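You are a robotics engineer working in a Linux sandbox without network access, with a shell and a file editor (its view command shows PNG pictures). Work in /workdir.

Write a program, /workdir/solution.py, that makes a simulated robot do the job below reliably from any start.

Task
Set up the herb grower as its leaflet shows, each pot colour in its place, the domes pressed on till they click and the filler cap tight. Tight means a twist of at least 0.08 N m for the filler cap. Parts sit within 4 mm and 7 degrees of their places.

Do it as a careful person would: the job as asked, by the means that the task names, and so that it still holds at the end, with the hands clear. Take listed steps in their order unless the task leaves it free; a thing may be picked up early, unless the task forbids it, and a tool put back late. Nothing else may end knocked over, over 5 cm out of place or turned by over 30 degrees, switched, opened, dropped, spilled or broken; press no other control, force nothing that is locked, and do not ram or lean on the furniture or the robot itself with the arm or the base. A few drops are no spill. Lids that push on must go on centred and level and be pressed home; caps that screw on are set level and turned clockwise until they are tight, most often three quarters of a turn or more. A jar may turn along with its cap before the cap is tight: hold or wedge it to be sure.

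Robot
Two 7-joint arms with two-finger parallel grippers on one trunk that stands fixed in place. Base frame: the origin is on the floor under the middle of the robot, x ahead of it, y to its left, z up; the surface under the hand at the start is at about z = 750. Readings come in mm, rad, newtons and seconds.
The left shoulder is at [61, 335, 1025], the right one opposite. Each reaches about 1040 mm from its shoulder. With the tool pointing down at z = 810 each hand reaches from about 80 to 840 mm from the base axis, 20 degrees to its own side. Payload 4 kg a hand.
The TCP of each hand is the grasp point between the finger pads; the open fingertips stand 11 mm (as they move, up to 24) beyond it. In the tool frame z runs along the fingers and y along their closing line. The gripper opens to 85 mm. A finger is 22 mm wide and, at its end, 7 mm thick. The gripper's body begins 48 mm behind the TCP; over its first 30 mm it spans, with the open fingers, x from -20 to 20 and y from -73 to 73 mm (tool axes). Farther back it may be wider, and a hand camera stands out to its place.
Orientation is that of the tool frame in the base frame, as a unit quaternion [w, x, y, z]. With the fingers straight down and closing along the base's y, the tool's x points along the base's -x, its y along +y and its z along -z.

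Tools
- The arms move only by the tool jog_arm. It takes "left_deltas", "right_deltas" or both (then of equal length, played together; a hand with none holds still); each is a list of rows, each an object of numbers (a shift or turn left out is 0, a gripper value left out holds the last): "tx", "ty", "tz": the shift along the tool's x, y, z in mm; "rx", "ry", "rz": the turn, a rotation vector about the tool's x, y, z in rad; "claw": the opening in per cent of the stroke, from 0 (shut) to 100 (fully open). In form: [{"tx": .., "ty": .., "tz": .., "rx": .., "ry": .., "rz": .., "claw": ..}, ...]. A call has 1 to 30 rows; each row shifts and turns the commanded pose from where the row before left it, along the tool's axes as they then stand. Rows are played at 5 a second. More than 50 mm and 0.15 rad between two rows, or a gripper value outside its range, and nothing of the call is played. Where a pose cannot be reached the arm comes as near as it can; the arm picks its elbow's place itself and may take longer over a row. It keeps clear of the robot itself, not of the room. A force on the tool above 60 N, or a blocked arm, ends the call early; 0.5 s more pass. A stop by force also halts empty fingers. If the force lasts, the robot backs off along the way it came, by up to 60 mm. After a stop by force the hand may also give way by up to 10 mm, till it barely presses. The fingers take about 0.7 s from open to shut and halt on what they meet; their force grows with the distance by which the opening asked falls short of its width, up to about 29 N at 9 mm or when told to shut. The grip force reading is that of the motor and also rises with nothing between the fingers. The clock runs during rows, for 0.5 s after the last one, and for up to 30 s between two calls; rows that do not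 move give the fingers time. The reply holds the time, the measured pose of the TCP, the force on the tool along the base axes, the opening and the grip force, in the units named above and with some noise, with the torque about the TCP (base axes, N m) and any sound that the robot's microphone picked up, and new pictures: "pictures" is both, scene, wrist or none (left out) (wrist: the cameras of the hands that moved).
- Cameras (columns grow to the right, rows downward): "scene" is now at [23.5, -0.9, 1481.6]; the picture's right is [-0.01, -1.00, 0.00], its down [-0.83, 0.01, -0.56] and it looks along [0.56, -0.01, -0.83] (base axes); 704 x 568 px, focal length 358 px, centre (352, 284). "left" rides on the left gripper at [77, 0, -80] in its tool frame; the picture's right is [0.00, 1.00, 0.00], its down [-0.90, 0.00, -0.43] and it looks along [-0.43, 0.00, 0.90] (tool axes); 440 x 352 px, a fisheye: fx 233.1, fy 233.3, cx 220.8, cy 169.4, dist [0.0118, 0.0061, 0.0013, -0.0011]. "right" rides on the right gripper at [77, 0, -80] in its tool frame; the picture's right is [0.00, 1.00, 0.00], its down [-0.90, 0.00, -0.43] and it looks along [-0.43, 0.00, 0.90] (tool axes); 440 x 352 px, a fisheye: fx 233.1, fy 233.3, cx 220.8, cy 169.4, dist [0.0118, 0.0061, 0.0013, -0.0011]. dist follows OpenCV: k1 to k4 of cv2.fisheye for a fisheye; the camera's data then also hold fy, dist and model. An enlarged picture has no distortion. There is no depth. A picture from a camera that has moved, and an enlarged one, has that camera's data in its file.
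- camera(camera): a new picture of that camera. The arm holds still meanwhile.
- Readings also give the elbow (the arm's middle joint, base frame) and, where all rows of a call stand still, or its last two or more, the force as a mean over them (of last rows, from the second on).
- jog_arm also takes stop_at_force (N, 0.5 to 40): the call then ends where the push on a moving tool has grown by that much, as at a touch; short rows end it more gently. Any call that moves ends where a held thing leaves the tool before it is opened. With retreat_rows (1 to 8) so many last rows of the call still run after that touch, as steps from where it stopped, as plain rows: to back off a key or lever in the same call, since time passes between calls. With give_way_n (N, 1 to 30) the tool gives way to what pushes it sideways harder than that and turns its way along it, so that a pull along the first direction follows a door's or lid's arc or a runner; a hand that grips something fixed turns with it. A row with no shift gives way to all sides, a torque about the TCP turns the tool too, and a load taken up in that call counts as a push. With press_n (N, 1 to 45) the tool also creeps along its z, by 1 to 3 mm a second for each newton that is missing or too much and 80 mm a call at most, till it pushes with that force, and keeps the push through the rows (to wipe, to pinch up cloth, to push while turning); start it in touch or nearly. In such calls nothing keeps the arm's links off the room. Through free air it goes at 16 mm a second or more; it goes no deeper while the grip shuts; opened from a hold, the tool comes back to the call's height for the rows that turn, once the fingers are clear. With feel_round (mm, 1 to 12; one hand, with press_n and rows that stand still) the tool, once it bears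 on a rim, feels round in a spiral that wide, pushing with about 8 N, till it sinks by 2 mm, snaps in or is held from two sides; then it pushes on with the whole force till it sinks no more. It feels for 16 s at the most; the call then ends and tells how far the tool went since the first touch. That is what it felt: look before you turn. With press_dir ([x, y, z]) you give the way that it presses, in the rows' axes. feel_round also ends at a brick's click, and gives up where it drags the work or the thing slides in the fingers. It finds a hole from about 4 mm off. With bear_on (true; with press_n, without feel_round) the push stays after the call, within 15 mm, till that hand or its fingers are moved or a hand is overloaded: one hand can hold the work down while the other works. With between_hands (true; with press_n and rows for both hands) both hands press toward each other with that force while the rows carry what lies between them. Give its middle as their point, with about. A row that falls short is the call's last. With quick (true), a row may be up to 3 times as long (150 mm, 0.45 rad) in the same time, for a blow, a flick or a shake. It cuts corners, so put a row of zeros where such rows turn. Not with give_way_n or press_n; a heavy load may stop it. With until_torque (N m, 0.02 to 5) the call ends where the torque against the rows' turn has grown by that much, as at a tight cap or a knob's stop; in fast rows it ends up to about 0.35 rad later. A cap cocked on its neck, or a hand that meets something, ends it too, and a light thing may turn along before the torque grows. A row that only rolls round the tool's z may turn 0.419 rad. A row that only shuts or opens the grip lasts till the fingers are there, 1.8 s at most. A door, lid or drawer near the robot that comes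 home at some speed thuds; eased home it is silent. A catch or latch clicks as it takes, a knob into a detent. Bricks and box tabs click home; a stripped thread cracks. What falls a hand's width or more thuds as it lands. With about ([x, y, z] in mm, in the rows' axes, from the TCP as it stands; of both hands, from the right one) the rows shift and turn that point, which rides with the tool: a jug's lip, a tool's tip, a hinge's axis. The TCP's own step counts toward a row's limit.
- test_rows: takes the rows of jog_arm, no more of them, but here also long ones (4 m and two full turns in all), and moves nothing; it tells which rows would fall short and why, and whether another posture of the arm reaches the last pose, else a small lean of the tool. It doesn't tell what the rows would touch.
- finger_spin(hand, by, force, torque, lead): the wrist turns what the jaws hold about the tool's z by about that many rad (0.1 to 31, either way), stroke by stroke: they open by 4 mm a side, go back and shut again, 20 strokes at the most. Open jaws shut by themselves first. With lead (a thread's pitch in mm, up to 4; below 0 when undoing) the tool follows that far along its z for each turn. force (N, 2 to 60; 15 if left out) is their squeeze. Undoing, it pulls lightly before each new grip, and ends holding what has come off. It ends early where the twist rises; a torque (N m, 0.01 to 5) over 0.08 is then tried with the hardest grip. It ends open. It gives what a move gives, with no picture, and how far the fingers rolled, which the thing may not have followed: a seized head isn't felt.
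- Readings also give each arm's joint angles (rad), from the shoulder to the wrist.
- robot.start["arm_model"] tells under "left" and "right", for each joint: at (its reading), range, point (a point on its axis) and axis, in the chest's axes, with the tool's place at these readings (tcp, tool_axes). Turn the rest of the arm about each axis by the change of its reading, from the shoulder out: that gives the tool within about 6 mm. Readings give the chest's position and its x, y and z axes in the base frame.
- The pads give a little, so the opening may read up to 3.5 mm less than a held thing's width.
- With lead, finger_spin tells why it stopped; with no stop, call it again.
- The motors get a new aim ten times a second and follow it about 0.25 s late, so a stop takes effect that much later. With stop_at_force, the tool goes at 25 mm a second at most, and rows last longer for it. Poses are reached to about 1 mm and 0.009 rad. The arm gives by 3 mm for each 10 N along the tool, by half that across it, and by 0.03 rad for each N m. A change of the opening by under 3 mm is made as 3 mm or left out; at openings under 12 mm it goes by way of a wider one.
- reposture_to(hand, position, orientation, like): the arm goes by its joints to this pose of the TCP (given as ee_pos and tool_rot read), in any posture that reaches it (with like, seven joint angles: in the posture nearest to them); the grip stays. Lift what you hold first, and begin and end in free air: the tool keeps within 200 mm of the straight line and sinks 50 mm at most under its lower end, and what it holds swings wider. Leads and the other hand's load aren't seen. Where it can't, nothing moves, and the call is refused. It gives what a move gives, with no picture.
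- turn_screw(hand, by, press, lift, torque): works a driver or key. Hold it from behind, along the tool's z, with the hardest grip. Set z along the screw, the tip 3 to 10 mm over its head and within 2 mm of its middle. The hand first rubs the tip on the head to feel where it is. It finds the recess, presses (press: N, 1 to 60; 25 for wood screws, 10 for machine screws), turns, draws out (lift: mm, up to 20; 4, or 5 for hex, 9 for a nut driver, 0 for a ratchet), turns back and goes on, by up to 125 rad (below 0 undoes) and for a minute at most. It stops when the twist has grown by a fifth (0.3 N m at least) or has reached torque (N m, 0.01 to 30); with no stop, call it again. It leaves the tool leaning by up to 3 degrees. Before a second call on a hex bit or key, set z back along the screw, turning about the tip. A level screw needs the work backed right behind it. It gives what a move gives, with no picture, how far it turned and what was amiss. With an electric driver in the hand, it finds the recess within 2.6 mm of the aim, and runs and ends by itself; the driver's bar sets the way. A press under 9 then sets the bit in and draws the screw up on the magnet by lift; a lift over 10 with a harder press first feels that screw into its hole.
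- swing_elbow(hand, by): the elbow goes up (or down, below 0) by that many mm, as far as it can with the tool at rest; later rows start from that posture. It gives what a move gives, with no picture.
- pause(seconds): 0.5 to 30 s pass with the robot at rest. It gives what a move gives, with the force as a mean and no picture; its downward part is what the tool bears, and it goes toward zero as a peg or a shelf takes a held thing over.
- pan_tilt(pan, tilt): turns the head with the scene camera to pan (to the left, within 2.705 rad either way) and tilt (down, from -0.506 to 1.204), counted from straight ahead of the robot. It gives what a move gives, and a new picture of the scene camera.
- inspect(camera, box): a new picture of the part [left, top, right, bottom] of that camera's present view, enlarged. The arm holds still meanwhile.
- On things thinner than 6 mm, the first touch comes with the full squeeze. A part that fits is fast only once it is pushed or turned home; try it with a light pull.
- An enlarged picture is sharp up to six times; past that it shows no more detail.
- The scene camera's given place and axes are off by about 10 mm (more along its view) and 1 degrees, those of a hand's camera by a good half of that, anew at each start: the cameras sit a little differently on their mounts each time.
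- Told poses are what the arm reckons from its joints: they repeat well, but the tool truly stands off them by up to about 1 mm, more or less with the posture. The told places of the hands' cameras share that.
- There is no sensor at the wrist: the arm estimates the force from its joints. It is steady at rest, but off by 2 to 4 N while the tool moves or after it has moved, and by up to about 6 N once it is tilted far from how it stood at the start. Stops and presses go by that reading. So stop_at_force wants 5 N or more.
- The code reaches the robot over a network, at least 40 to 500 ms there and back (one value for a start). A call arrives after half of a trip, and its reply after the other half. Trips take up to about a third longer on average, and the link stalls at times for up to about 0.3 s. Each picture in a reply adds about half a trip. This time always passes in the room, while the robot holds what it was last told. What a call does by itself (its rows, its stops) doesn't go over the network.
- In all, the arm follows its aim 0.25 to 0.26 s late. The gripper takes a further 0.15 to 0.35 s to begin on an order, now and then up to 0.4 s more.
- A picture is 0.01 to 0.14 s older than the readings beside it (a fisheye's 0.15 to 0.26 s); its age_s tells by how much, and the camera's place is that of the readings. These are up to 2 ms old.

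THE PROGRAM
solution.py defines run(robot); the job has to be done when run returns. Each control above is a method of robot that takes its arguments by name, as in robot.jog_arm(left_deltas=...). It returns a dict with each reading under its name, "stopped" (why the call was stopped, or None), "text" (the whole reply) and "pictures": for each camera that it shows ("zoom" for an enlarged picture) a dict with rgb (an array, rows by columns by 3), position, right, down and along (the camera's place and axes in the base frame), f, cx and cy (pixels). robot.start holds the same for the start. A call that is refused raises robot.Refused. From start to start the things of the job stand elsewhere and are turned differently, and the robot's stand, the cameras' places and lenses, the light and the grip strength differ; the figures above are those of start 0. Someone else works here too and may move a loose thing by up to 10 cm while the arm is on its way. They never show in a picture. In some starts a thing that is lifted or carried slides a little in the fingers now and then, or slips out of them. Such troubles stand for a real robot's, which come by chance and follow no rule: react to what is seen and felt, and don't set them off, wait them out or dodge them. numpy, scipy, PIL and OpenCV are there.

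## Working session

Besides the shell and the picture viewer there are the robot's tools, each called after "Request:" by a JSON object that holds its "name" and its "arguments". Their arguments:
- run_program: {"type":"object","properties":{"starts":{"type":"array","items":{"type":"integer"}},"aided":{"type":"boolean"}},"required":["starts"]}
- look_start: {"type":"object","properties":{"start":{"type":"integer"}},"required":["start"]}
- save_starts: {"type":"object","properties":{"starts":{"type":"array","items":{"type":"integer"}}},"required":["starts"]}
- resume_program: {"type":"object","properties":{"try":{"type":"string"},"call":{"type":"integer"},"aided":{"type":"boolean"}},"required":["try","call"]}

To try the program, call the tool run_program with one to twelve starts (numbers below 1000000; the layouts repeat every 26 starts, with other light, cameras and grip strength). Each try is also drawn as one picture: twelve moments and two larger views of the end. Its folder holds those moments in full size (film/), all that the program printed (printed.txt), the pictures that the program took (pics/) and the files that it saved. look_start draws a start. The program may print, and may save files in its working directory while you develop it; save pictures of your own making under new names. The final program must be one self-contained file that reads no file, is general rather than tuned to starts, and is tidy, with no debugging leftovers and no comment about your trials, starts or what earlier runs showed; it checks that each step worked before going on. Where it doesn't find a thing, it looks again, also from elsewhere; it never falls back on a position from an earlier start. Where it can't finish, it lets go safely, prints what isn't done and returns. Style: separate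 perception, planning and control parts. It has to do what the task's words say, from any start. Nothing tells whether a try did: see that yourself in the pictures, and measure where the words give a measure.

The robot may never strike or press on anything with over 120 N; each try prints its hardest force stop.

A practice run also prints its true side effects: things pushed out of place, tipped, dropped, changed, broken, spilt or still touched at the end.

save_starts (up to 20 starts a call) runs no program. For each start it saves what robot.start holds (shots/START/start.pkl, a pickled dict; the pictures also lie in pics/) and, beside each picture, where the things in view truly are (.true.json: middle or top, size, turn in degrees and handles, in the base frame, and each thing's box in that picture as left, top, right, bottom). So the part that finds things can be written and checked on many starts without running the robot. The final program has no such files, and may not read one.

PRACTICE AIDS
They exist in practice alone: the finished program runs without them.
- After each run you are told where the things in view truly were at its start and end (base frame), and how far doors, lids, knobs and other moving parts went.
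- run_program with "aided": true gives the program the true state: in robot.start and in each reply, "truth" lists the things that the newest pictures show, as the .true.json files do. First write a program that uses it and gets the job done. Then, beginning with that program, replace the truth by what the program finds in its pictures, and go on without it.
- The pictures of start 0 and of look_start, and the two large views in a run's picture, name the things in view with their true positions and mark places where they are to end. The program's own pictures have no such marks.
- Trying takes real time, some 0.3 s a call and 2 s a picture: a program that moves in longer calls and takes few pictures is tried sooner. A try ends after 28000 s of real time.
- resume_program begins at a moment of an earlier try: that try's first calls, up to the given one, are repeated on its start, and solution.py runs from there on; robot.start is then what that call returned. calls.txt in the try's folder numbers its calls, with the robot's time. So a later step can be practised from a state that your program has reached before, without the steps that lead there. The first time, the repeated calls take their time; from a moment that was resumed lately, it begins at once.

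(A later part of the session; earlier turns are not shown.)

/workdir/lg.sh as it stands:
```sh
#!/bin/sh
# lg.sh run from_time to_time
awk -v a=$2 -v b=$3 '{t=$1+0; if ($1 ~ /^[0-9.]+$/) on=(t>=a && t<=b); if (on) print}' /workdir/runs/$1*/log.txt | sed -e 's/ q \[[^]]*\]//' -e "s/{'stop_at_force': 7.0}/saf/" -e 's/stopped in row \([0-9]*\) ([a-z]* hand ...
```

Request:
{"name": "run_program", "arguments": {"starts": [46,47], "aided": true}}

```text
start 46: the program ran to its end; ended at 2467 s after 972 calls; force stops 0; side effects: none; picture: runs/017_start46/film.png
truly, at the start (base frame, mm): pot deck middle [566.0, 233.0, 765.0], turned 157.0 degrees; green net pot middle [662.0, 398.0, 776.0], turned 2.0 degrees; seedling plug middle [610.0, -439.0, 777.0], turned 85.0 degrees; purple net pot middle [540.0, 460.0, 776.0], turned -108.0 degrees; seedling plug middle [396.0, -325.0, 777.0], turned -150.0 degrees; yellow net pot middle [805.0, 253.0, 776.0], turned 61.0 degrees; seedling plug middle [559.0, -436.0, 777.0], turned -160.0 degrees; yellow net pot middle [875.0, 349.0, 776.0], turned -5.0 degrees; seedling plug middle [525.0, -519.0, 761.0], turned 25.0 degrees; green net pot middle [706.0, -7.0, 776.0], turned 62.0 degrees; seedling plug middle [511.0, -181.0, 779.0], turned -60.0 degrees; level float middle [693.0, -502.0, 790.0], turned 89.0 degrees; lamp pole middle [522.0, 398.0, 756.0], turned -92.0 degrees; grow lamp middle [694.0, -305.0, 766.0], turned -90.0 degrees; grow dome middle [301.0, -402.0, 768.0], turned 63.0 degrees; grow dome middle [442.0, 64.0, 768.0], turned -34.0 degrees
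truly, at the end (base frame, mm): pot deck middle [569.0, -40.0, 827.0], turned -90.0 degrees; green net pot middle [537.0, -80.0, 810.0], turned -59.0 degrees; seedling plug middle [605.0, -115.0, 815.0], turned 110.0 degrees; purple net pot middle [603.0, -41.0, 810.0], turned -14.0 degrees; seedling plug middle [601.0, 36.0, 815.0], turned -119.0 degrees; yellow net pot middle [604.0, -116.0, 810.0], turned 17.0 degrees; seedling plug middle [605.0, -41.0, 815.0], turned 3.0 degrees; yellow net pot middle [537.0, 0.0, 810.0], turned -97.0 degrees; seedling plug middle [536.0, 0.0, 815.0], turned -70.0 degrees; green net pot middle [603.0, 35.0, 810.0], turned 108.0 degrees; seedling plug middle [536.0, -80.0, 815.0], turned -63.0 degrees; level float middle [693.0, -502.0, 790.0], turned 89.0 degrees; lamp pole middle [522.0, 398.0, 756.0], turned -92.0 degrees; grow lamp middle [694.0, -305.0, 766.0], turned -90.0 degrees; grow dome middle [301.0, -402.0, 768.0], turned 63.0 degrees; grow dome middle [603.0, -41.0, 847.0], turned 93.0 degrees
437 The plug is not where it was.
818 Putting the dome back: the place for the dome is not where it was.
1010 Putting the dome back: the dome does not go in.
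1165 Putting the dome back: the dome does not go in.
1281 Putting the dome back: the dome does not go in.
1397 Putting the dome back: the dome does not go in.
1468 Starting this step anew: no grasp on a dome is free.
1636 The dome is not where it was.
1757 The dome is not where it was.
1859 The dome is not where it was.
1965 The dome is not where it was.
2082 The dome is not where it was.
2184 The dome is not where it was.
2297 The dome is not where it was.
2403 The dome is not where it was.
2403 Starting this step anew: no dome could be picked up.
2452 Giving up: the dome could not be mounted.
2467 Not in place: dome, dome, dome, dome, filler cap, level float, lamp pole, lamp.

start 47: the program ran to its end; ended at 1046 s after 584 calls; force stops 0; side effects: none; picture: runs/017_start47/film.png
truly, at the start (base frame, mm): pot deck middle [541.0, 286.0, 765.0], turned 31.0 degrees; green net pot middle [481.0, 495.0, 776.0], turned -82.0 degrees; seedling plug middle [613.0, -227.0, 777.0], turned -149.0 degrees; purple net pot middle [688.0, 536.0, 776.0], turned 31.0 degrees; seedling plug middle [612.0, -305.0, 777.0], turned -119.0 degrees; yellow net pot middle [946.0, 339.0, 776.0], turned 67.0 degrees; seedling plug middle [698.0, -407.0, 777.0], turned 119.0 degrees; yellow net pot middle [769.0, 282.0, 776.0], turned -27.0 degrees; seedling plug middle [524.0, -163.0, 761.0], turned 11.0 degrees; green net pot middle [846.0, 319.0, 776.0], turned 105.0 degrees; seedling plug middle [659.0, -183.0, 777.0], turned 176.0 degrees; level float middle [488.0, -120.0, 790.0], turned 168.0 degrees; lamp pole middle [631.0, 449.0, 756.0], turned -92.0 degrees; grow lamp middle [811.0, -292.0, 766.0], turned -178.0 degrees; grow dome middle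 [778.0, -37.0, 768.0], turned -123.0 degrees; grow dome middle [451.0, 105.0, 768.0], turned -4.0 degrees
truly, at the end (base frame, mm): pot deck middle [617.0, 10.0, 827.0], turned -91.0 degrees; green net pot middle [584.0, -28.0, 810.0], turned -165.0 degrees; seedling plug middle [653.0, 11.0, 815.0], turned -133.0 degrees; purple net pot middle [652.0, 10.0, 810.0], turned -16.0 degrees; seedling plug middle [649.0, -64.0, 815.0], turned -91.0 degrees; yellow net pot middle [587.0, 50.0, 810.0], turned -16.0 degrees; seedling plug middle [584.0, -27.0, 815.0], turned 153.0 degrees; yellow net pot middle [650.0, -65.0, 810.0], turned -74.0 degrees; seedling plug middle [588.0, 49.0, 815.0], turned 25.0 degrees; green net pot middle [653.0, 84.0, 810.0], turned 73.0 degrees; seedling plug middle [654.0, 84.0, 815.0], turned -169.0 degrees; level float middle [575.0, 107.0, 815.0], turned -178.0 degrees; lamp pole middle [701.0, 9.0, 875.0], turned 89.0 degrees; grow lamp middle [648.0, 11.0, 956.0], turned -91.0 degrees; grow dome middle [653.0, 84.0, 847.0], turned -139.0 degrees; grow dome middle [652.0, 10.0, 847.0], turned 10.0 degrees
997 The lamp is not where it was.
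1046 The herb grower is set up.
```

```bash
cd /workdir; ./lg.sh 017_start46 0 3000 | grep "state\|>>\|study" | head -60;  ./lg.sh 017_start46 740 1010 170 | grep -v "notice" | head -120
```

```text
 74.4 == state 48 before pot deck 1
 121.7 >> The pot deck is in place.
 121.7 == state 67 before green pot 2
 156.0 >> The green pot is in place.
 156.0 == state 89 before purple pot 3
 187.5 >> The purple pot is in place.
 187.5 == state 110 before yellow pot 4
 214.4 >> The yellow pot is in place.
 214.4 == state 129 before yellow pot 5
 241.7 >> The yellow pot is in place.
 241.7 == state 148 before green pot 6
 269.3 >> The green pot is in place.
 269.3 == state 167 before plug 7
 301.3 >> The plug is in place.
 301.3 == state 188 before plug 8
 328.9 >> The plug is in place.
 328.9 == state 207 before plug 9
 355.4 >> The plug is in place.
 355.4 == state 226 before plug 10
 398.7 study [229, 233, 236] 4.3s plug [ 526.8 -520.5 761.2] -> [ 525.5 -516.5 761.2] tilt 87 bottom 750.0 0.69 true-err [0.5 2.5 0.2] tilt 87 yaw 25.0
 437.2 >> The plug is not where it was.
 477.1 study [243, 246, 249] 4.2s plug [ 524. -516.4 761.2] -> [ 524.1 -516.5 761.2] tilt 87 bottom 750.0 0.70 true-err [-0.9 2.5 0.2] tilt 87 yaw 25.0
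 537.1 study [262, 265, 268] 3.8s plug [ 421.7 -441.5 761.1] -> [ 421.8 -439.7 765. ] tilt 82 bottom 751.5 0.70 true-err [0.8 0.3 4. ] tilt 87 yaw -165.0
 567.0 >> The plug is in place.
 567.0 == state 284 before plug 11
 581.1 study [287, 290, 293] 3.3s plug [ 510.1 -185.8 777. ] -> [ 512.4 -183.2 778.7] tilt 19 bottom 750.0 0.65 true-err [ 1.4 -2.2 -0.3] tilt 23 yaw -60.0
 607.9 study [297, 300, 304] 3.2s plug [ 513. -188.2 777. ] -> [ 510.5 -181. 784.8] tilt 20 bottom 756.1 0.68 true-err [-0.5 -0. 5.8] tilt 23 yaw -60.0
 664.2 >> The plug is in place.
 664.2 == state 335 before dome 12
 676.2 study [338, 341, 344] 3.1s dome [704.5 -92.9 768.5] -> [704.4 -93.2 768.5] tilt 0 bottom 750.0 0.83 
 708.8 >> The dome is in place.
 708.8 == state 363 before dome 13
 779.5 study [401, 404, 408] 4.0s dome [384.5 -23.1 768.5] -> None
 801.6 study [414, 417, 420] 4.0s dome [ 389.3 -199.2 768.5] -> [ 391.7 -199. 771.4] tilt 10 bottom 750.0 0.62 
 818.5 >> Putting the dome back: the place for the dome is not where it was.
 851.8 study [439, 443, 446] 4.2s dome [ 390.7 -197.4 768.5] -> None
 875.6 study [452, 455, 458] 4.1s dome [ 298.8 -401.2 768.5] -> None
 899.8 study [466, 469, 472] 4.4s dome [384.1 -21.8 768.5] -> [384.3 -20. 768.5] tilt 0 bottom 750.0 0.79 
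 925.7 study [478, 481, 484] 3.8s dome [386.6 -24.1 768.5] -> [386.5 -23.6 768.5] tilt 0 bottom 750.0 0.64 
1010.2 >> Putting the dome back: the dome does not go in.
1038.9 study [522, 525, 528] 3.0s dome [383.8 -12.6 768.5] -> None
1060.5 study [535, 538, 541] 3.0s dome [ 391.4 -197.7 768.5] -> [ 392.1 -199.5 772.6] tilt 5 bottom 752.6 0.64 
1077.0 study [544, 547, 550] 2.8s dome [ 391.9 -200. 772.6] -> [ 393.5 -200.2 768.5] tilt 0 bottom 750.0 0.64 
1164.7 >> Putting the dome back: the dome does not go in.
1192.9 study [588, 591, 594] 4.1s dome [ 393.2 -198.4 768.5] -> [ 396.2 -200.7 768.5] tilt 0 bottom 750.0 0.68 
1281.3 >> Putting the dome back: the dome does not go in.
1309.1 study [631, 634, 637] 3.4s dome [ 403.3 -202.2 768.5] -> [ 403.2 -203. 769.8] tilt 4 bottom 750.0 0.66 
1396.9 >> Putting the dome back: the dome does not go in.
1430.2 study [676, 679, 682] 3.3s dome [ 410.3 -206.7 769.8] -> None
1453.5 study [688, 691, 694] 3.6s dome [ 300. -401.5 768.5] -> None
1467.5 study [697, 700, 703] 3.1s dome [ 677.7 -613.9 768.5] -> None
1467.5 >> Starting this step anew: no grasp on a dome is free.
1547.5 study [734, 737, 740] 3.2s dome [ 526.5 -778.5 769. ] -> None
1557.2 study [743, 746, 749] 2.8s dome [ 525.7 -691.1 768.5] -> [ 523.1 -668.2 789.6] tilt 8 bottom 768.9 0.81 
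1594.0 study [752, 755, 758] 3.0s dome [ 522.8 -671.4 789.6] -> [ 523.9 -671.3 809.3] tilt 11 bottom 787.6 0.72 
1636.0 >> The dome is not where it was.
1674.3 study [766, 769, 772] 3.2s dome [ 527.8 -580.4 769. ] -> None
1682.8 study [775, 778, 781] 2.7s dome [ 523.9 -671.3 809.3] -> [ 523. -670.9 807.1] tilt 5 bottom 787.1 0.80 
1718.2 study [784, 787, 790] 2.6s dome [ 523. -671.2 807.1] -> [ 525.9 -673. 804.8] tilt 18 bottom 781.5 0.82 
1757.3 >> The dome is not where it was.
 740.5 #383 l 1 [597.8 -39.1 862. ] yaw -30 tilt 6 F [-0.1, 0.9, 0.2] g 49.2 
 741.7 #384 l 3 [596.7 -38.8 894. ] yaw -30 tilt 5 F [0.6, 1.1, -0.2] g 49.2 
 743.1 #386 l 3 [583.3 -30.3 916.2] yaw -30 tilt 5 F [1.0, 1.6, 0.3] g 85.1 
 743.1 fit 387 pot deck q 1.00 moved [-2.7 3.3 0. ] [0. 0. 0.1] true-err [-2.4 1.6 -0.4] tilt 0 yaw -90.0
 743.1 fit 387 dome q 0.96 moved [ 4.2 -3.5 -0.8] [ 0.2 1.1 -0. ] true-err [-1.5 0.8 -1.4] tilt 0 yaw -18.0
 746.6 #389 l 12 [556.6 -62.4 897.2] yaw 30 tilt 40 F [0.6, -0.8, 0.2] g 85.1 
 746.6 fit 390 pot deck q 1.00 moved [1.4 0.7 0. ] [ 0. -0. -0.1] true-err [-1. 2.2 -0.4] tilt 0 yaw -90.0
 746.6 fit 390 dome q 0.92 moved [ 3.4 -4.3 0.2] [0.3 0.5 0. ] true-err [-0.9 0.7 -0.4] tilt 0 yaw -18.0
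 746.6 plan dome [599.1 -39.3 846.6] 1.7s cost 1.4 side -1 pick [599.1 -39.3 861.3] yaw 30 tilt 0 gap 64 drop 0.0 -> seat [595.5 -34.9 861. ] yaw 30 tilt 0
 753.2 #392 l 16 [ 420.5 520.5 1079.2] yaw 0 tilt 10 F [1.3, 0.7, -0.4] g 85.1 
 757.0 #394 r 15 [600. -39.6 930.2] yaw 30 tilt -0 F [-1.3, 0.6, 0.4] g 85.1 
 759.3 #397 r 6 [ 570.4 -56. 1071.7] yaw 30 tilt 25 F [-0.1, -0.2, 0.9] g 85.1 
 759.3 plan dome [384.1 -19.4 768.5] 2.3s cost 1.5 side -1 pick [384.1 -19.4 783.2] yaw 45 tilt 0 gap 64 drop 0.0 -> seat [595.6 -35. 861. ] yaw 30 tilt -0
 766.2 #400 r 9 [385.5 -19.7 850.6] yaw 45 tilt 0 F [0.5, 0.8, -0.3] g 85.1 
 770.9 #403 r 17 [384.4 -23.6 850.9] yaw -60 tilt -0 F [-0.1, -0.2, 0.2] g 85.1 
 777.9 #406 r 30 [384.2 -22.8 855.3] yaw 159 tilt 0 F [-0.3, -0.6, 0.9] g 85.1 
 779.5 #407 r 5 [384.7 -23.6 851.4] yaw -180 tilt 0 F [-0.1, 0.0, 0.5] g 85.1 
 779.5 study [401, 404, 408] 4.0s dome [384.5 -23.1 768.5] -> None
 788.6 #410 r 21 [428.9 26.4 986.4] yaw 45 tilt 0 F [-1.4, 0.8, 0.5] g 85.1 
 788.6 plan dome [ 389.4 -200.3 768.5] 1.6s cost 1.5 side -1 pick [ 389.4 -200.3 783.2] yaw 30 tilt 0 gap 64 drop 0.0 -> seat [595.6 -35. 861. ] yaw 30 tilt -0
 793.5 #413 r 8 [ 390.7 -200.9 864.2] yaw 30 tilt 0 F [-0.4, 0.2, 0.8] g 85.1 
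 797.6 #416 r 15 [ 389.9 -265.5 816.1] yaw 90 tilt 55 F [-3.4, 3.0, 2.5] g 85.1 
 801.6 #419 r 15 [ 389.2 -199.6 850.8] yaw 150 tilt -0 F [-0.2, 0.1, -0.2] g 85.1 
 801.6 study [414, 417, 420] 4.0s dome [ 389.3 -199.2 768.5] -> [ 391.7 -199. 771.4] tilt 10 bottom 750.0 0.62 
 801.6 plan dome [ 391.7 -199. 771.4] 0.3s cost 1.5 side -1 pick [ 391.6 -196.7 787.6] yaw 92 tilt -10 gap 64 drop 0.0 -> seat [595.2 -35.2 862.7] yaw 31 tilt -0
 809.1 #422 r 11 [ 391. -196.4 829.5] yaw 92 tilt -10 F [0.5, -0.6, -0.7] g 64.4 
 809.1 fit 423 dome q 0.74 moved [-0.1 0.2 0. ] [ 0. 0. -0.] 
 812.2 #424 r 11 {'stop_at_force': 7} [ 392.4 -195.8 786.7] yaw 92 tilt -10 F [0.3, 0.4, -0.6] g 64.4 
 814.1 #425 r 1 [ 392.2 -196.2 786.8] yaw 92 tilt -10 F [-0.4, 0.1, -0.2] g 34.8 
 818.5 #427 r 18 [595.8 -34.8 910.4] yaw 31 tilt 0 F [-4.7, -0.4, 11.8] g 34.8 
 818.5 fit 428 dome q 0.63 moved [-0. -0.1 -0. ] [-0. 0. -0.] 
 818.5 fit 428 dome q 0.98 moved [ 1. -0.3 0.8] [ 0.5 -0.5 0. ] 
 818.5 fit 428 purple pot q 0.11 moved [ 0. -0.1 0. ] [ 0. -0. -0.] true-err [ -2.3 0.9 -12.4] tilt 28 yaw -130.0
 818.5 >> Putting the dome back: the place for the dome is not where it was.
 823.1 #430 r 17 [ 391.4 -193. 796.5] yaw 92 tilt -20 F [0.0, -0.4, -1.3] g 37.6 
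 825.1 #431 r 7 {'stop_at_force': 7} [ 390.7 -192.2 788.1] yaw 92 tilt -20 F [1.0, -0.4, -0.3] g 37.6 TOUCH7 
 826.3 #432 r 1 [ 390.5 -191.1 788.1] yaw 92 tilt -20 F [0.9, 0.0, -0.8] g 48.8 
 827.5 #433 r 3 [ 390.2 -191.3 828.1] yaw 92 tilt -20 F [0.5, 0.5, -1.0] g 48.8 
 831.9 #435 r 18 [ 574.4 -36.5 1065.6] yaw 0 tilt 15 F [-0.9, 1.1, 0.4] g 85.1 
 831.9 fit 436 pot deck q 1.00 moved [-0.6 -2. 0. ] [0. 0. 0.2] true-err [-1.7 0.2 -0.4] tilt 0 yaw -90.0
 831.9 plan dome [ 391.9 -199.6 771.4] 0.6s cost 2.1 side -1 pick [ 391.8 -198.4 786.9] yaw -87 tilt 5 gap 64 drop 0.0 -> seat [596. -37.9 861.9] yaw -43 tilt -5
 839.0 #438 r 15 [ 389.7 -193.1 854.3] yaw -87 tilt 5 F [-0.6, -0.3, -0.2] g 85.1 
 846.2 #441 r 30 [ 390.7 -197. 859.4] yaw 129 tilt -0 F [0.4, 0.2, -0.6] g 85.1 
 847.8 #442 r 5 [ 390.9 -196.8 851.1] yaw 150 tilt 0 F [-0.1, 0.2, 0.3] g 85.1 
 851.8 #445 r 15 [ 391.3 -197.4 852.3] yaw 60 tilt -0 F [-0.5, 0.3, -0.2] g 85.1 
 851.8 study [439, 443, 446] 4.2s dome [ 390.7 -197.4 768.5] -> None
 861.4 #448 r 22 [ 393.7 -244.7 993.5] yaw -87 tilt 5 F [-1.3, 0.4, -1.3] g 85.1 
 861.4 plan dome [ 301.2 -400.5 768.5] 1.7s cost 2.2 side -1 pick [ 305.4 -401.6 785.6] yaw -15 tilt -20 gap 64 drop 0.0 -> seat [597.1 -40.7 863.4] yaw -60 tilt -20
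 867.3 #451 r 13 [ 327.9 -407.8 847.1] yaw -15 tilt -20 F [-1.3, 0.7, -1.2] g 85.1 
 872.9 #454 r 20 [ 299.4 -454.3 831.4] yaw 90 tilt 40 F [-2.0, 2.4, 1.5] g 85.1 
 875.6 #457 r 9 [ 298.5 -401.2 851.1] yaw 90 tilt 0 F [-2.1, 0.1, 0.3] g 85.1 
 875.6 study [452, 455, 458] 4.1s dome [ 298.8 -401.2 768.5] -> None
 883.7 #460 r 15 [ 366. -400.4 986.5] yaw 0 tilt -0 F [-0.6, 0.5, -0.9] g 85.1 
 887.0 #463 r 6 [ 420.2 -520.2 1079.3] yaw 0 tilt 10 F [-1.4, 0.6, 0.6] g 85.1 
 891.0 #465 l 16 [384.7 -21.2 849.6] yaw 0 tilt 0 F [0.5, 1.0, 1.1] g 85.1 
 895.0 #468 l 15 [384.5 -22.5 851.4] yaw -90 tilt 0 F [2.5, 1.1, 1.0] g 85.1 
 899.8 #471 l 19 [383.9 -21.1 850.9] yaw 150 tilt 0 F [0.4, 1.3, 0.6] g 85.1 
 899.8 study [466, 469, 472] 4.4s dome [384.1 -21.8 768.5] -> [384.3 -20. 768.5] tilt 0 bottom 750.0 0.79 
 899.8 plan dome [384.3 -20. 768.5] 2.5s cost 1.6 side -1 pick [384.3 -20. 783.2] yaw 90 tilt 0 gap 64 drop 0.0 -> seat [595. -36.9 861. ] yaw 30 tilt -0
 913.7 #474 l 30 [ 418.2 519. 1082.4] yaw 0 tilt 10 F [1.4, 1.5, 0.3] g 85.1 
 914.5 #475 l 1 [ 418.2 518.8 1082.5] yaw 0 tilt 10 F [1.3, 1.5, 0.3] g 85.1 
 918.2 #477 r 15 [384.3 -18.7 851.4] yaw 90 tilt -0 F [-0.4, 1.1, 0.2] g 85.1 
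 921.3 #480 r 9 [386.3 -77.1 832.5] yaw 90 tilt 40 F [-3.6, 2.2, 1.1] g 85.1 
 925.7 #483 r 17 [388. -24.3 850.2] yaw -0 tilt 0 F [0.4, 0.3, 1.3] g 85.1 
 925.7 study [478, 481, 484] 3.8s dome [386.6 -24.1 768.5] -> [386.5 -23.6 768.5] tilt 0 bottom 750.0 0.64 
 925.7 plan dome [386.5 -23.6 768.5] 1.2s cost 1.6 side -1 pick [386.5 -23.6 783.2] yaw 90 tilt 0 gap 64 drop 0.0 -> seat [595. -36.9 861. ] yaw 28 tilt -0
 934.6 #486 r 15 [385.7 -23.5 823.8] yaw 90 tilt 0 F [-1.0, 1.0, 0.9] g 64.4 
 934.6 fit 487 dome q 0.94 moved [-0.1 0.6 -0. ] [ 0. 0. -0.] 
 937.8 #488 r 11 {'stop_at_force': 7} [386.8 -23.3 782.5] yaw 90 tilt -0 F [-0.5, 0.5, 0.7] g 64.4 
 939.3 #489 r 1 [386.9 -23.8 783.5] yaw 90 tilt -0 F [-0.8, 0.2, 0.5] g 34.8 
 943.0 #491 r 15 [594.1 -34.9 908.8] yaw 28 tilt 0 F [-5.0, 1.3, 10.0] g 34.8 
 943.0 fit 492 dome q 0.91 moved [ 0.7 -0.6 -0. ] [ 0.1 -0.2 -0. ] 
 943.0 fit 492 dome q 0.99 moved [ 0.8 -0.6 0.1] [ 0.7 -0.6 0. ] 
 943.0 fit 492 purple pot q 0.08 moved [0.1 0.1 0. ] [-0. 0. -0.] true-err [ -5.4 -1.8 -13.4] tilt 29 yaw -132.0
 945.0 #493 r 4 [593.4 -32.8 898. ] yaw 28 tilt 1 F [-11.2, -0.7, 29.7] g 34.4 
 946.9 #494 r 14 {'stop_at_force': 7} [592.8 -34.7 896.1] yaw 28 tilt -0 F [-3.7, 0.2, 3.9] g 34.8 TOUCH6 
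 948.5 #495 r 5 {'press_n': 12} [592.6 -33.8 895.8] yaw 28 tilt 0 F [-6.1, -0.1, 11.8] g 34.8 
 965.3 #496 r 5 {'press_n': 28, 'feel_round': 3} [588.6 -34.8 893.1] yaw 31 tilt -0 F [-5.4, 0.4, 8.2] g 34.4 {'went': [-4.2, -0.9, -2.8]} 
 966.5 #497 r 3 [588.1 -34.7 893.1] yaw 31 tilt -0 F [-5.4, 1.5, 7.0] g 34.4 
 967.8 #499 r 3 [594.3 -37.2 899.6] yaw 28 tilt -1 F [-4.5, 0.6, 2.8] g 34.8 
 967.8 fit 500 dome q 0.63 moved [ 0.1 -0. -0. ] [-0. 0. 0.] 
 967.8 fit 500 dome q 0.86 moved [1. 0.3 1.1] [ 0.1 -0.1 0. ] 
 967.8 fit 500 purple pot q 0.01 moved [ 0. -0. 0.] [ 0. -0. -0.] true-err [ -7. 4.5 -14.4] tilt 28 yaw -132.0
 969.5 #501 r 3 [598. -34.1 897.6] yaw 28 tilt 1 F [-7.4, -1.0, 19.2] g 34.8 
 971.1 #502 r 13 {'stop_at_force': 7} [596.7 -34.7 898.9] yaw 28 tilt -0 F [-4.8, 0.4, 4.1] g 34.8 TOUCH5 
 972.7 #503 r 5 {'press_n': 12} [596.7 -35.8 898.5] yaw 28 tilt -1 F [-4.9, -0.4, 11.4] g 34.8 
 989.5 #504 r 5 {'press_n': 28, 'feel_round': 3} [595.3 -34.7 895.7] yaw 31 tilt -1 F [-3.6, -2.8, 7.9] g 34.4 {'went': [-1.5, 1.2, -2.8]} 
 990.9 #506 r 3 [596. -33.3 896.7] yaw 28 tilt -1 F [-0.8, 2.2, -0.8] g 34.4 
 990.9 fit 507 dome q 0.63 moved [-0.1 0.2 0. ] [-0.1 0.1 -0. ] 
 990.9 fit 507 dome q 0.81 moved [1.3 0.4 1.7] [-0. -0.2 -0. ] 
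 990.9 fit 507 purple pot q 0.50 moved [-0.3 -0.6 -0. ] [-0. -0. 0.] true-err [-7.8 -3.5 -0.4] tilt 0 yaw -127.0
 992.5 #508 r 3 [596.3 -34.4 893.5] yaw 28 tilt -0 F [-4.8, -0.6, 13.5] g 34.4 
 994.0 #509 r 11 {'stop_at_force': 7} [596.8 -34.7 893.8] yaw 28 tilt -0 F [-2.0, 0.3, 1.3] g 34.4 TOUCH4 
 995.6 #510 r 5 {'press_n': 12} [596.8 -35.1 893.6] yaw 28 tilt -0 F [-5.1, -0.1, 11.6] g 34.4 
```

View /workdir/runs/017_start46/film.png

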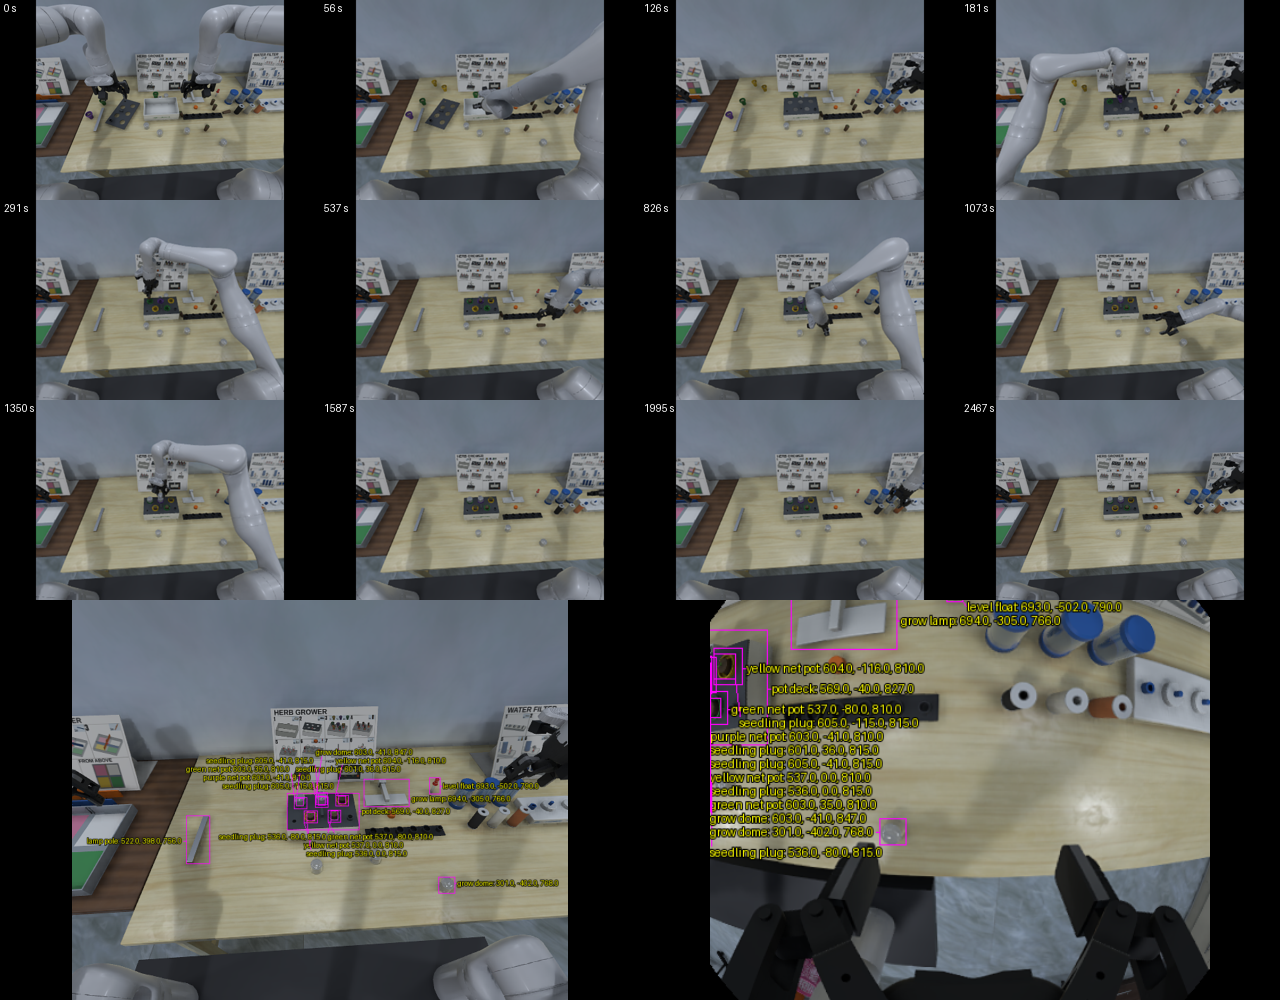

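```bash
cd /workdir && grep -h "calibrated" runs/01[5-7]*/log.txt | sed 's/array//g' | cut -c1-200; ./lg.sh 017_start46 70 745 140 | grep "true-err" | grep -v study | awk '{$1="";print}' | sed 's/ tilt.*//' | cut -c1-110 | head -120
```

```text
  81.5 calibrated on 10 tank [565.5  10.1 750.5] r[ 0.   0.  -0.1] {'left': ([ 1.2, -2.7,  3.3, -8.6, -8. ,  5.8]), 'right': ([ 1.9,  1.5, -2.4, -2.1,  1.6, -1.5])}
  77.0 calibrated on 10 tank [614.7  10.  749.9] r[ 0.   0.  -0.1] {'left': ([  7.1,  -3. ,  10.2,   3.3,   4.2, -15.3]), 'right': ([-0.8,  1.7,  3.5, -3.6,  4.7, -4.5])}
  69.2 calibrated on 9 tank [564.8 -40.1 750.6] r[0. 0. 0.] {'left': ([  1.3,  -2.4,  -0.5,  -4.5,   3.2, -14.2]), 'right': ([ -0.4,   0. , -14.6,  -1.1,   3.8,  -9.4])}
  80.0 calibrated on 9 tank [ 564.7 -139.5  750.6] r[ 0.   0.  -0.1] {'left': ([ 5. , -3.3, 13.8, 14.1, -5.4, -4.1]), 'right': ([ 1.4, -1.1,  1.9, 10.3,  3.7, -6.6])}
  73.8 calibrated on 8 tank [564.2 -38.8 749.3] r[ 0.  0. -0.] {'left': ([-2. ,  1.1,  5.3,  9. , -7.2,  4.4]), 'right': ([ -4.5,   2. ,  -2.2,  12.7,  -0.6, -14.7])}
  72.0 calibrated on 10 tank [615.8  10.  749.9] r[ 0.  0. -0.] {'left': ([ 4.7, -6.8,  0.9,  0.9,  8.6, -9.9]), 'right': ([ 2.1,  0.5,  9.2, -7.6, 13.1, -4.8])}
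  74.4 calibrated on 9 tank [563.4 -38.8 749.6] r[ 0.   0.  -0.1] {'left': ([-3.5,  2.1,  5.3,  9.8, -2.8,  5.5]), 'right': ([ -2.5,   3. ,  -2.4,  12.9,  -4.9, -14. ])}
  72.5 calibrated on 10 tank [615.2   9.8 750. ] r[ 0.  0. -0.] {'left': ([ 4.1, -6.4,  0.7,  0.4,  9.4, -9.4]), 'right': ([ 2.5,  1.3,  9. , -6.7, 12.8, -5.2])}
 fit 54 pot deck q 0.63 moved [0.7 0.1 0. ] [-0. -0. 0.1] true-err [-2.1 0.1 0.5]
 fit 59 pot deck q 0.80 moved [-0.2 0.2 0.2] [ 0.1 -0.2 -0.2] true-err [-1.7 0.6 0.2]
 fit 59 pot deck q 0.81 moved [-0.1 0.1 -0.1] [ 0. -0. -0.2] true-err [-1.8 0.6 0.5]
 fit 67 pot deck q 0.95 moved [ 0.6 -0.4 0.4] [ 0. -0.1 -0.1] true-err [-1.9 1. -0. ]
 fit 67 pot deck q 0.95 moved [ 0.6 -0.3 0. ] [-0. 0. -0.1] true-err [-1.9 1.1 -0.4]
 fit 73 green pot q 1.00 moved [ 0. -0. 0.] [-0. -0. -0.] true-err [-0.5 -2.8 -0.5]
 fit 76 green pot q 1.00 moved [-0.4 0.5 -0. ] [ 0. -0. 0.] true-err [-0.9 -2.3 -0.5]
 fit 81 green pot q 0.34 moved [-0.2 -0.3 0. ] [-0. -0. 0.] true-err [-0.6 -4. -0.2]
 fit 81 green pot q 0.39 moved [0.2 0.1 0.1] [ 0.5 -0.2 0. ] true-err [ 0.2 -2.3 -3.3]
 fit 81 pot deck q 0.92 moved [ 0.3 -0.3 0. ] [ 0. -0. -0.] true-err [-0.2 -1.3 -0.4]
 fit 89 pot deck q 1.00 moved [ 0.3 -1.1 -0. ] [-0. 0. -0.1] true-err [ 0.1 -2.3 -0.4]
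 fit 89 green pot q 1.00 moved [ 0.6 0.8 -0.3] [-0.3 0.3 0.1] true-err [ 0.6 -2.7 -0.7]
 fit 89 green pot q 1.00 moved [ 0.6 0.9 -0. ] [-0. 0. 0.] true-err [ 0.7 -2.7 -0.4]
 fit 94 purple pot q 0.82 moved [-0. -0. -0.] [-0. -0. -0.] true-err [-2. -0.3 -0.5]
 fit 97 purple pot q 0.93 moved [0. 0.2 0. ] [-0. -0. -0.] true-err [-2. -0.1 -0.5]
 fit 102 purple pot q 0.61 moved [ 0. -0.5 0. ] [0. 0.1 0. ] true-err [-3.3 2.1 -3.9]
 fit 102 purple pot q 0.88 moved [-0.4 -0.3 0. ] [ 0.2 0.5 -0. ] true-err [-2.2 1.4 -2.4]
 fit 102 pot deck q 0.99 moved [-0.1 0.3 -0. ] [-0. 0. 0.] true-err [-3.5 1. -0.4]
 fit 110 pot deck q 0.79 moved [1.4 0.6 0. ] [0. 0. 0.1] true-err [-2.1 1.6 -0.4]
 fit 110 purple pot q 0.93 moved [-1.4 -0.2 0.3] [-0.3 0.2 0. ] true-err [-2. 1.2 -0.1]
 fit 110 purple pot q 0.95 moved [-1.4 -0.1 0. ] [-0. 0. 0.] true-err [-2. 1.4 -0.4]
 fit 113 yellow pot q 0.91 moved [ 0. 0. -0.] [ 0. -0. 0.] true-err [-2.5 -0.2 -0.5]
 fit 116 yellow pot q 1.00 moved [0.2 0.1 0. ] [0. 0. 0.] true-err [-2.3 -0.1 -0.5]
 fit 121 yellow pot q 0.91 moved [-0.3 -0.2 -0. ] [-0. -0. -0.] true-err [-1.3 0.9 0.3]
 fit 121 yellow pot q 0.94 moved [-0.1 -0.4 0.4] [-0.4 -0.2 -0.1] true-err [-1.6 1.6 -0.1]
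 fit 121 pot deck q 0.99 moved [-0.3 0.1 -0. ] [ 0. 0. -0.] true-err [-2.3 1.2 -0.4]
 fit 129 pot deck q 0.89 moved [ 0.5 -0.6 0. ] [-0. 0. 0.] true-err [-1.8 0.6 -0.4]
 fit 129 yellow pot q 1.00 moved [-1.3 0.7 1.1] [-0. -0. 0.] true-err [-1.9 0.2 0.6]
 fit 129 yellow pot q 1.00 moved [-1.3 0.7 0. ] [0. 0. 0.] true-err [-1.9 0.2 -0.4]
 fit 132 yellow pot q 1.00 moved [0. 0. 0.] [0. 0. 0.] true-err [-1. 0.5 -0.5]
 fit 135 yellow pot q 1.00 moved [-0.5 -0.1 0. ] [-0. 0. 0.] true-err [-1.5 0.5 -0.5]
 fit 140 yellow pot q 0.71 moved [-0.6 0. -0. ] [-0. -0. -0.1] true-err [-1. 0.7 0.8]
 fit 140 yellow pot q 0.73 moved [-0.5 0. -1.3] [-0.1 -0. -0.1] true-err [-0.9 -0.3 -3.4]
 fit 140 pot deck q 0.81 moved [ 0. -0. 0.] [0. 0. 0.] true-err [-2.3 -0.4 -0.4]
 fit 148 pot deck q 1.00 moved [0.1 0.7 0. ] [-0. -0. -0.] true-err [-2.1 0.2 -0.4]
 fit 148 yellow pot q 1.00 moved [-0.6 -0.7 0.9] [ 0.1 -0. 0. ] true-err [-1.6 0.7 0.5]
 fit 148 yellow pot q 1.00 moved [-0.6 -0.8 0. ] [-0. 0. 0.] true-err [-1.6 0.6 -0.4]
 fit 151 green pot q 0.88 moved [-0. -0. -0.] [-0. -0. -0.] true-err [-1.8 0.3 -0.5]
 fit 154 green pot q 0.94 moved [-0.3 -0.1 0. ] [0. 0. 0.] true-err [-2.1 0.2 -0.5]
 fit 159 green pot q 0.72 moved [-0.3 0.4 -0. ] [-0.1 -0.2 0. ] true-err [-0.8 1.9 0.2]
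 fit 159 green pot q 0.80 moved [-0.3 0.1 -0.3] [ 0.4 0.2 -0. ] true-err [-0.9 2.3 -1.3]
 fit 159 pot deck q 0.97 moved [ 0. 0.3 -0. ] [ 0. -0. -0.] true-err [-1.6 1. -0.4]
 fit 167 pot deck q 0.98 moved [-0.1 -0.7 0. ] [-0. 0. 0.] true-err [-1.7 0.3 -0.4]
 fit 167 green pot q 0.95 moved [ 0. -0.1 0.8] [0.1 0. 0. ] true-err [-1.8 1.4 0.4]
 fit 167 green pot q 0.89 moved [-0.1 0.4 0. ] [ 0. 0. -0.] true-err [-2. 1.8 -0.4]
 fit 172 plug q 1.00 moved [-0. -0. -0.] [ 0. 0. -0.] true-err [-2.2 -1.8 -0. ]
 fit 175 plug q 1.00 moved [ 0.3 -0. 0. ] [0. 0. 0.] true-err [-1.9 -1.8 0. ]
 fit 180 plug q 0.72 moved [ 0.6 -0.1 -0. ] [-0. 0.1 -0. ] true-err [-0.9 -2.7 -0.6]
 fit 180 plug q 0.76 moved [ 0.4 -0.1 -0.2] [-0.1 0.1 0. ] true-err [-1.6 -3.6 -2.2]
 fit 180 green pot q 0.90 moved [-0.1 -0.1 0. ] [-0. -0. 0.] true-err [-0.9 -2. -0.4]
 fit 188 pot deck q 0.80 moved [ 1.1 -3.2 0. ] [-0. 0. -0.] true-err [-0.7 -2.9 -0.4]
 fit 188 plug q 1.00 moved [-0.8 3.1 1.4] [-0.7 0.1 -0. ] true-err [ 0.5 -3.1 0.8]
 fit 188 plug q 1.00 moved [-0.9 3. 0. ] [-0. 0. -0.] true-err [ 0.3 -3.2 -0.6]
 fit 191 plug q 0.98 moved [-0. -0. -0.] [ 0. 0. -0.] true-err [-2.4 -1. -0. ]
 fit 194 plug q 0.93 moved [-0.2 0. 0. ] [0. 0. 0.] true-err [-2.6 -1. 0. ]
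 fit 199 plug q 0.77 moved [ 0.2 -0.2 0. ] [ 0.1 -0. 0. ] true-err [-1.7 -3.3 -0.2]
 fit 199 plug q 0.81 moved [0.6 0.1 0.3] [ 0.3 0. -0. ] true-err [-0.5 -2.1 1.6]
 fit 199 purple pot q 0.74 moved [-0.2 -0.2 0. ] [-0. -0. -0.] true-err [-1.8 -3.3 -0.4]
 fit 207 pot deck q 0.61 moved [-0.7 -0.7 0. ] [-0. 0. 0.] true-err [-1.3 -3.6 -0.4]
 fit 207 plug q 0.96 moved [1. 0.8 1.1] [-0.2 0.5 0. ] true-err [-0.7 -2.5 0.5]
 fit 207 plug q 1.00 moved [0.9 0.5 0. ] [-0. 0. -0.] true-err [-0.9 -2.8 -0.6]
 fit 210 plug q 1.00 moved [-0. 0. -0.] [0. 0. 0.] true-err [-3. -0.2 -0. ]
 fit 213 plug q 0.98 moved [-0.1 -0.2 0. ] [0. 0. 0.] true-err [-3. -0.4 0. ]
 fit 218 plug q 0.76 moved [-0.1 -0.6 -0. ] [-0. 0. 0.] true-err [-3.1 -2.8 -0.4]
 fit 218 plug q 0.79 moved [ 0.5 -0.2 0.3] [ 0.3 -0.4 0. ] true-err [-3.5 -3.2 -1.3]
 fit 218 yellow pot q 0.72 moved [ 0.4 -0. 0. ] [-0. 0. -0.] true-err [-1.9 -2.3 -0.4]
 fit 226 pot deck q 0.69 moved [-1.1 0.3 0. ] [-0. 0. 0.] true-err [-1.8 -2.5 -0.4]
 fit 226 plug q 1.00 moved [1. 0.8 1.2] [-0.4 0.5 -0. ] true-err [-1.9 -1.6 0.6]
 fit 226 plug q 1.00 moved [0.8 0.6 0. ] [-0. 0. -0.] true-err [-2.1 -1.7 -0.6]
 fit 240 plug q 0.93 moved [ 1. -5.6 0. ] [-0. -0. -0.2] true-err [ 1.6 -3.1 0.2]
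 fit 252 plug q 0.88 moved [-0.1 -0.8 -0. ] [ 0. 0. -0.2] true-err [-1. 1.6 0.2]
 fit 271 plug q 0.51 moved [-0. 4. -0.] [-0. -0. -0.2] true-err [0.8 4.4 4. ]
 fit 276 plug q 0.38 moved [0. 0.3 1.7] [-0. 0. -0.] true-err [ 2.3 -1.8 6.8]
 fit 276 plug q 0.63 moved [ 0.1 0.1 -0.2] [-0.1 -0. -0. ] true-err [ 1.3 -0.2 0. ]
 fit 276 yellow pot q 0.98 moved [ 0. -0.3 -0. ] [0. 0. 0.] true-err [ 1.9 -1.3 -0.4]
 fit 284 pot deck q 0.98 moved [ 2.5 1.3 -0. ] [0. 0. 0.1] true-err [ 1.8 -1.6 -0.4]
 fit 284 plug q 0.74 moved [-2. -0.8 0.7] [ 0.1 -0.4 0. ] true-err [ 2.2 -1.9 0.1]
 fit 284 plug q 0.79 moved [-2.3 -0.7 0. ] [ 0. -0. 0.] true-err [ 2. -1.7 -0.6]
 fit 308 plug q 0.77 moved [-0.2 1. 0. ] [-0. 0. -0.] true-err [-0.7 1. 5.8]
 fit 319 plug q 1.00 moved [-0. -0. -0.] [-0. 0. -0.] true-err [-0.8 -2.2 0. ]
 fit 322 plug q 1.00 moved [0.1 0.2 0. ] [-0. 0. 0.] true-err [-0.7 -2. 0. ]
 fit 327 plug q 0.73 moved [-0. -0. -0.] [0. 0.1 0. ] true-err [-1. -3.3 -0.6]
 fit 327 plug q 0.79 moved [0.2 0.2 0.4] [ 0.4 0.1 -0. ] true-err [-0.5 -2.7 0.3]
 fit 327 green pot q 0.64 moved [-0.1 -0.1 0. ] [ 0. 0. -0.] true-err [-1.4 -2.7 -0.4]
 fit 335 pot deck q 0.90 moved [-3.1 -1.4 0. ] [-0. 0. -0.1] true-err [-1.3 -3. -0.4]
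 fit 335 plug q 1.00 moved [3.6 2.5 0.7] [-0.8 0.8 -0. ] true-err [-1. -2.7 0.1]
 fit 335 plug q 0.37 moved [-1.6 -0.4 0. ] [ 0. -0. 0.] true-err [-6.2 -5.6 -0.6]
 fit 352 green pot q 0.99 moved [ 0.1 -0.1 0. ] [ 0. -0. 0.] true-err [ 0.6 -2.4 -0.4]
 fit 363 pot deck q 0.92 moved [1.6 1.3 0. ] [ 0. 0. -0.2] true-err [ 0.3 -1.7 -0.4]
 fit 368 dome q 0.87 moved [ 0. 0. -0.] [-0. 0. -0.] true-err [-1. 1.4 0.5]
 fit 371 dome q 0.99 moved [ 0.3 -0.1 -0. ] [-0. -0. 0.] true-err [-0.7 1.3 0.5]
 fit 376 dome q 0.99 moved [-0. -0.1 0. ] [-0.2 -0.2 -0. ] true-err [-1.7 0.6 -0.3]
 fit 376 dome q 0.61 moved [-0.4 0.3 -1.4] [0.5 0.9 0. ] true-err [ -0.4 -0. -10.4]
 fit 376 purple pot q 0.75 moved [-0.2 -0.3 -0. ] [ 0. -0. 0.] true-err [-2. 1. -0.4]
 fit 387 pot deck q 1.00 moved [-2.7 3.3 0. ] [0. 0. 0.1] true-err [-2.4 1.6 -0.4]
 fit 387 dome q 0.96 moved [ 4.2 -3.5 -0.8] [ 0.2 1.1 -0. ] true-err [-1.5 0.8 -1.4]
```

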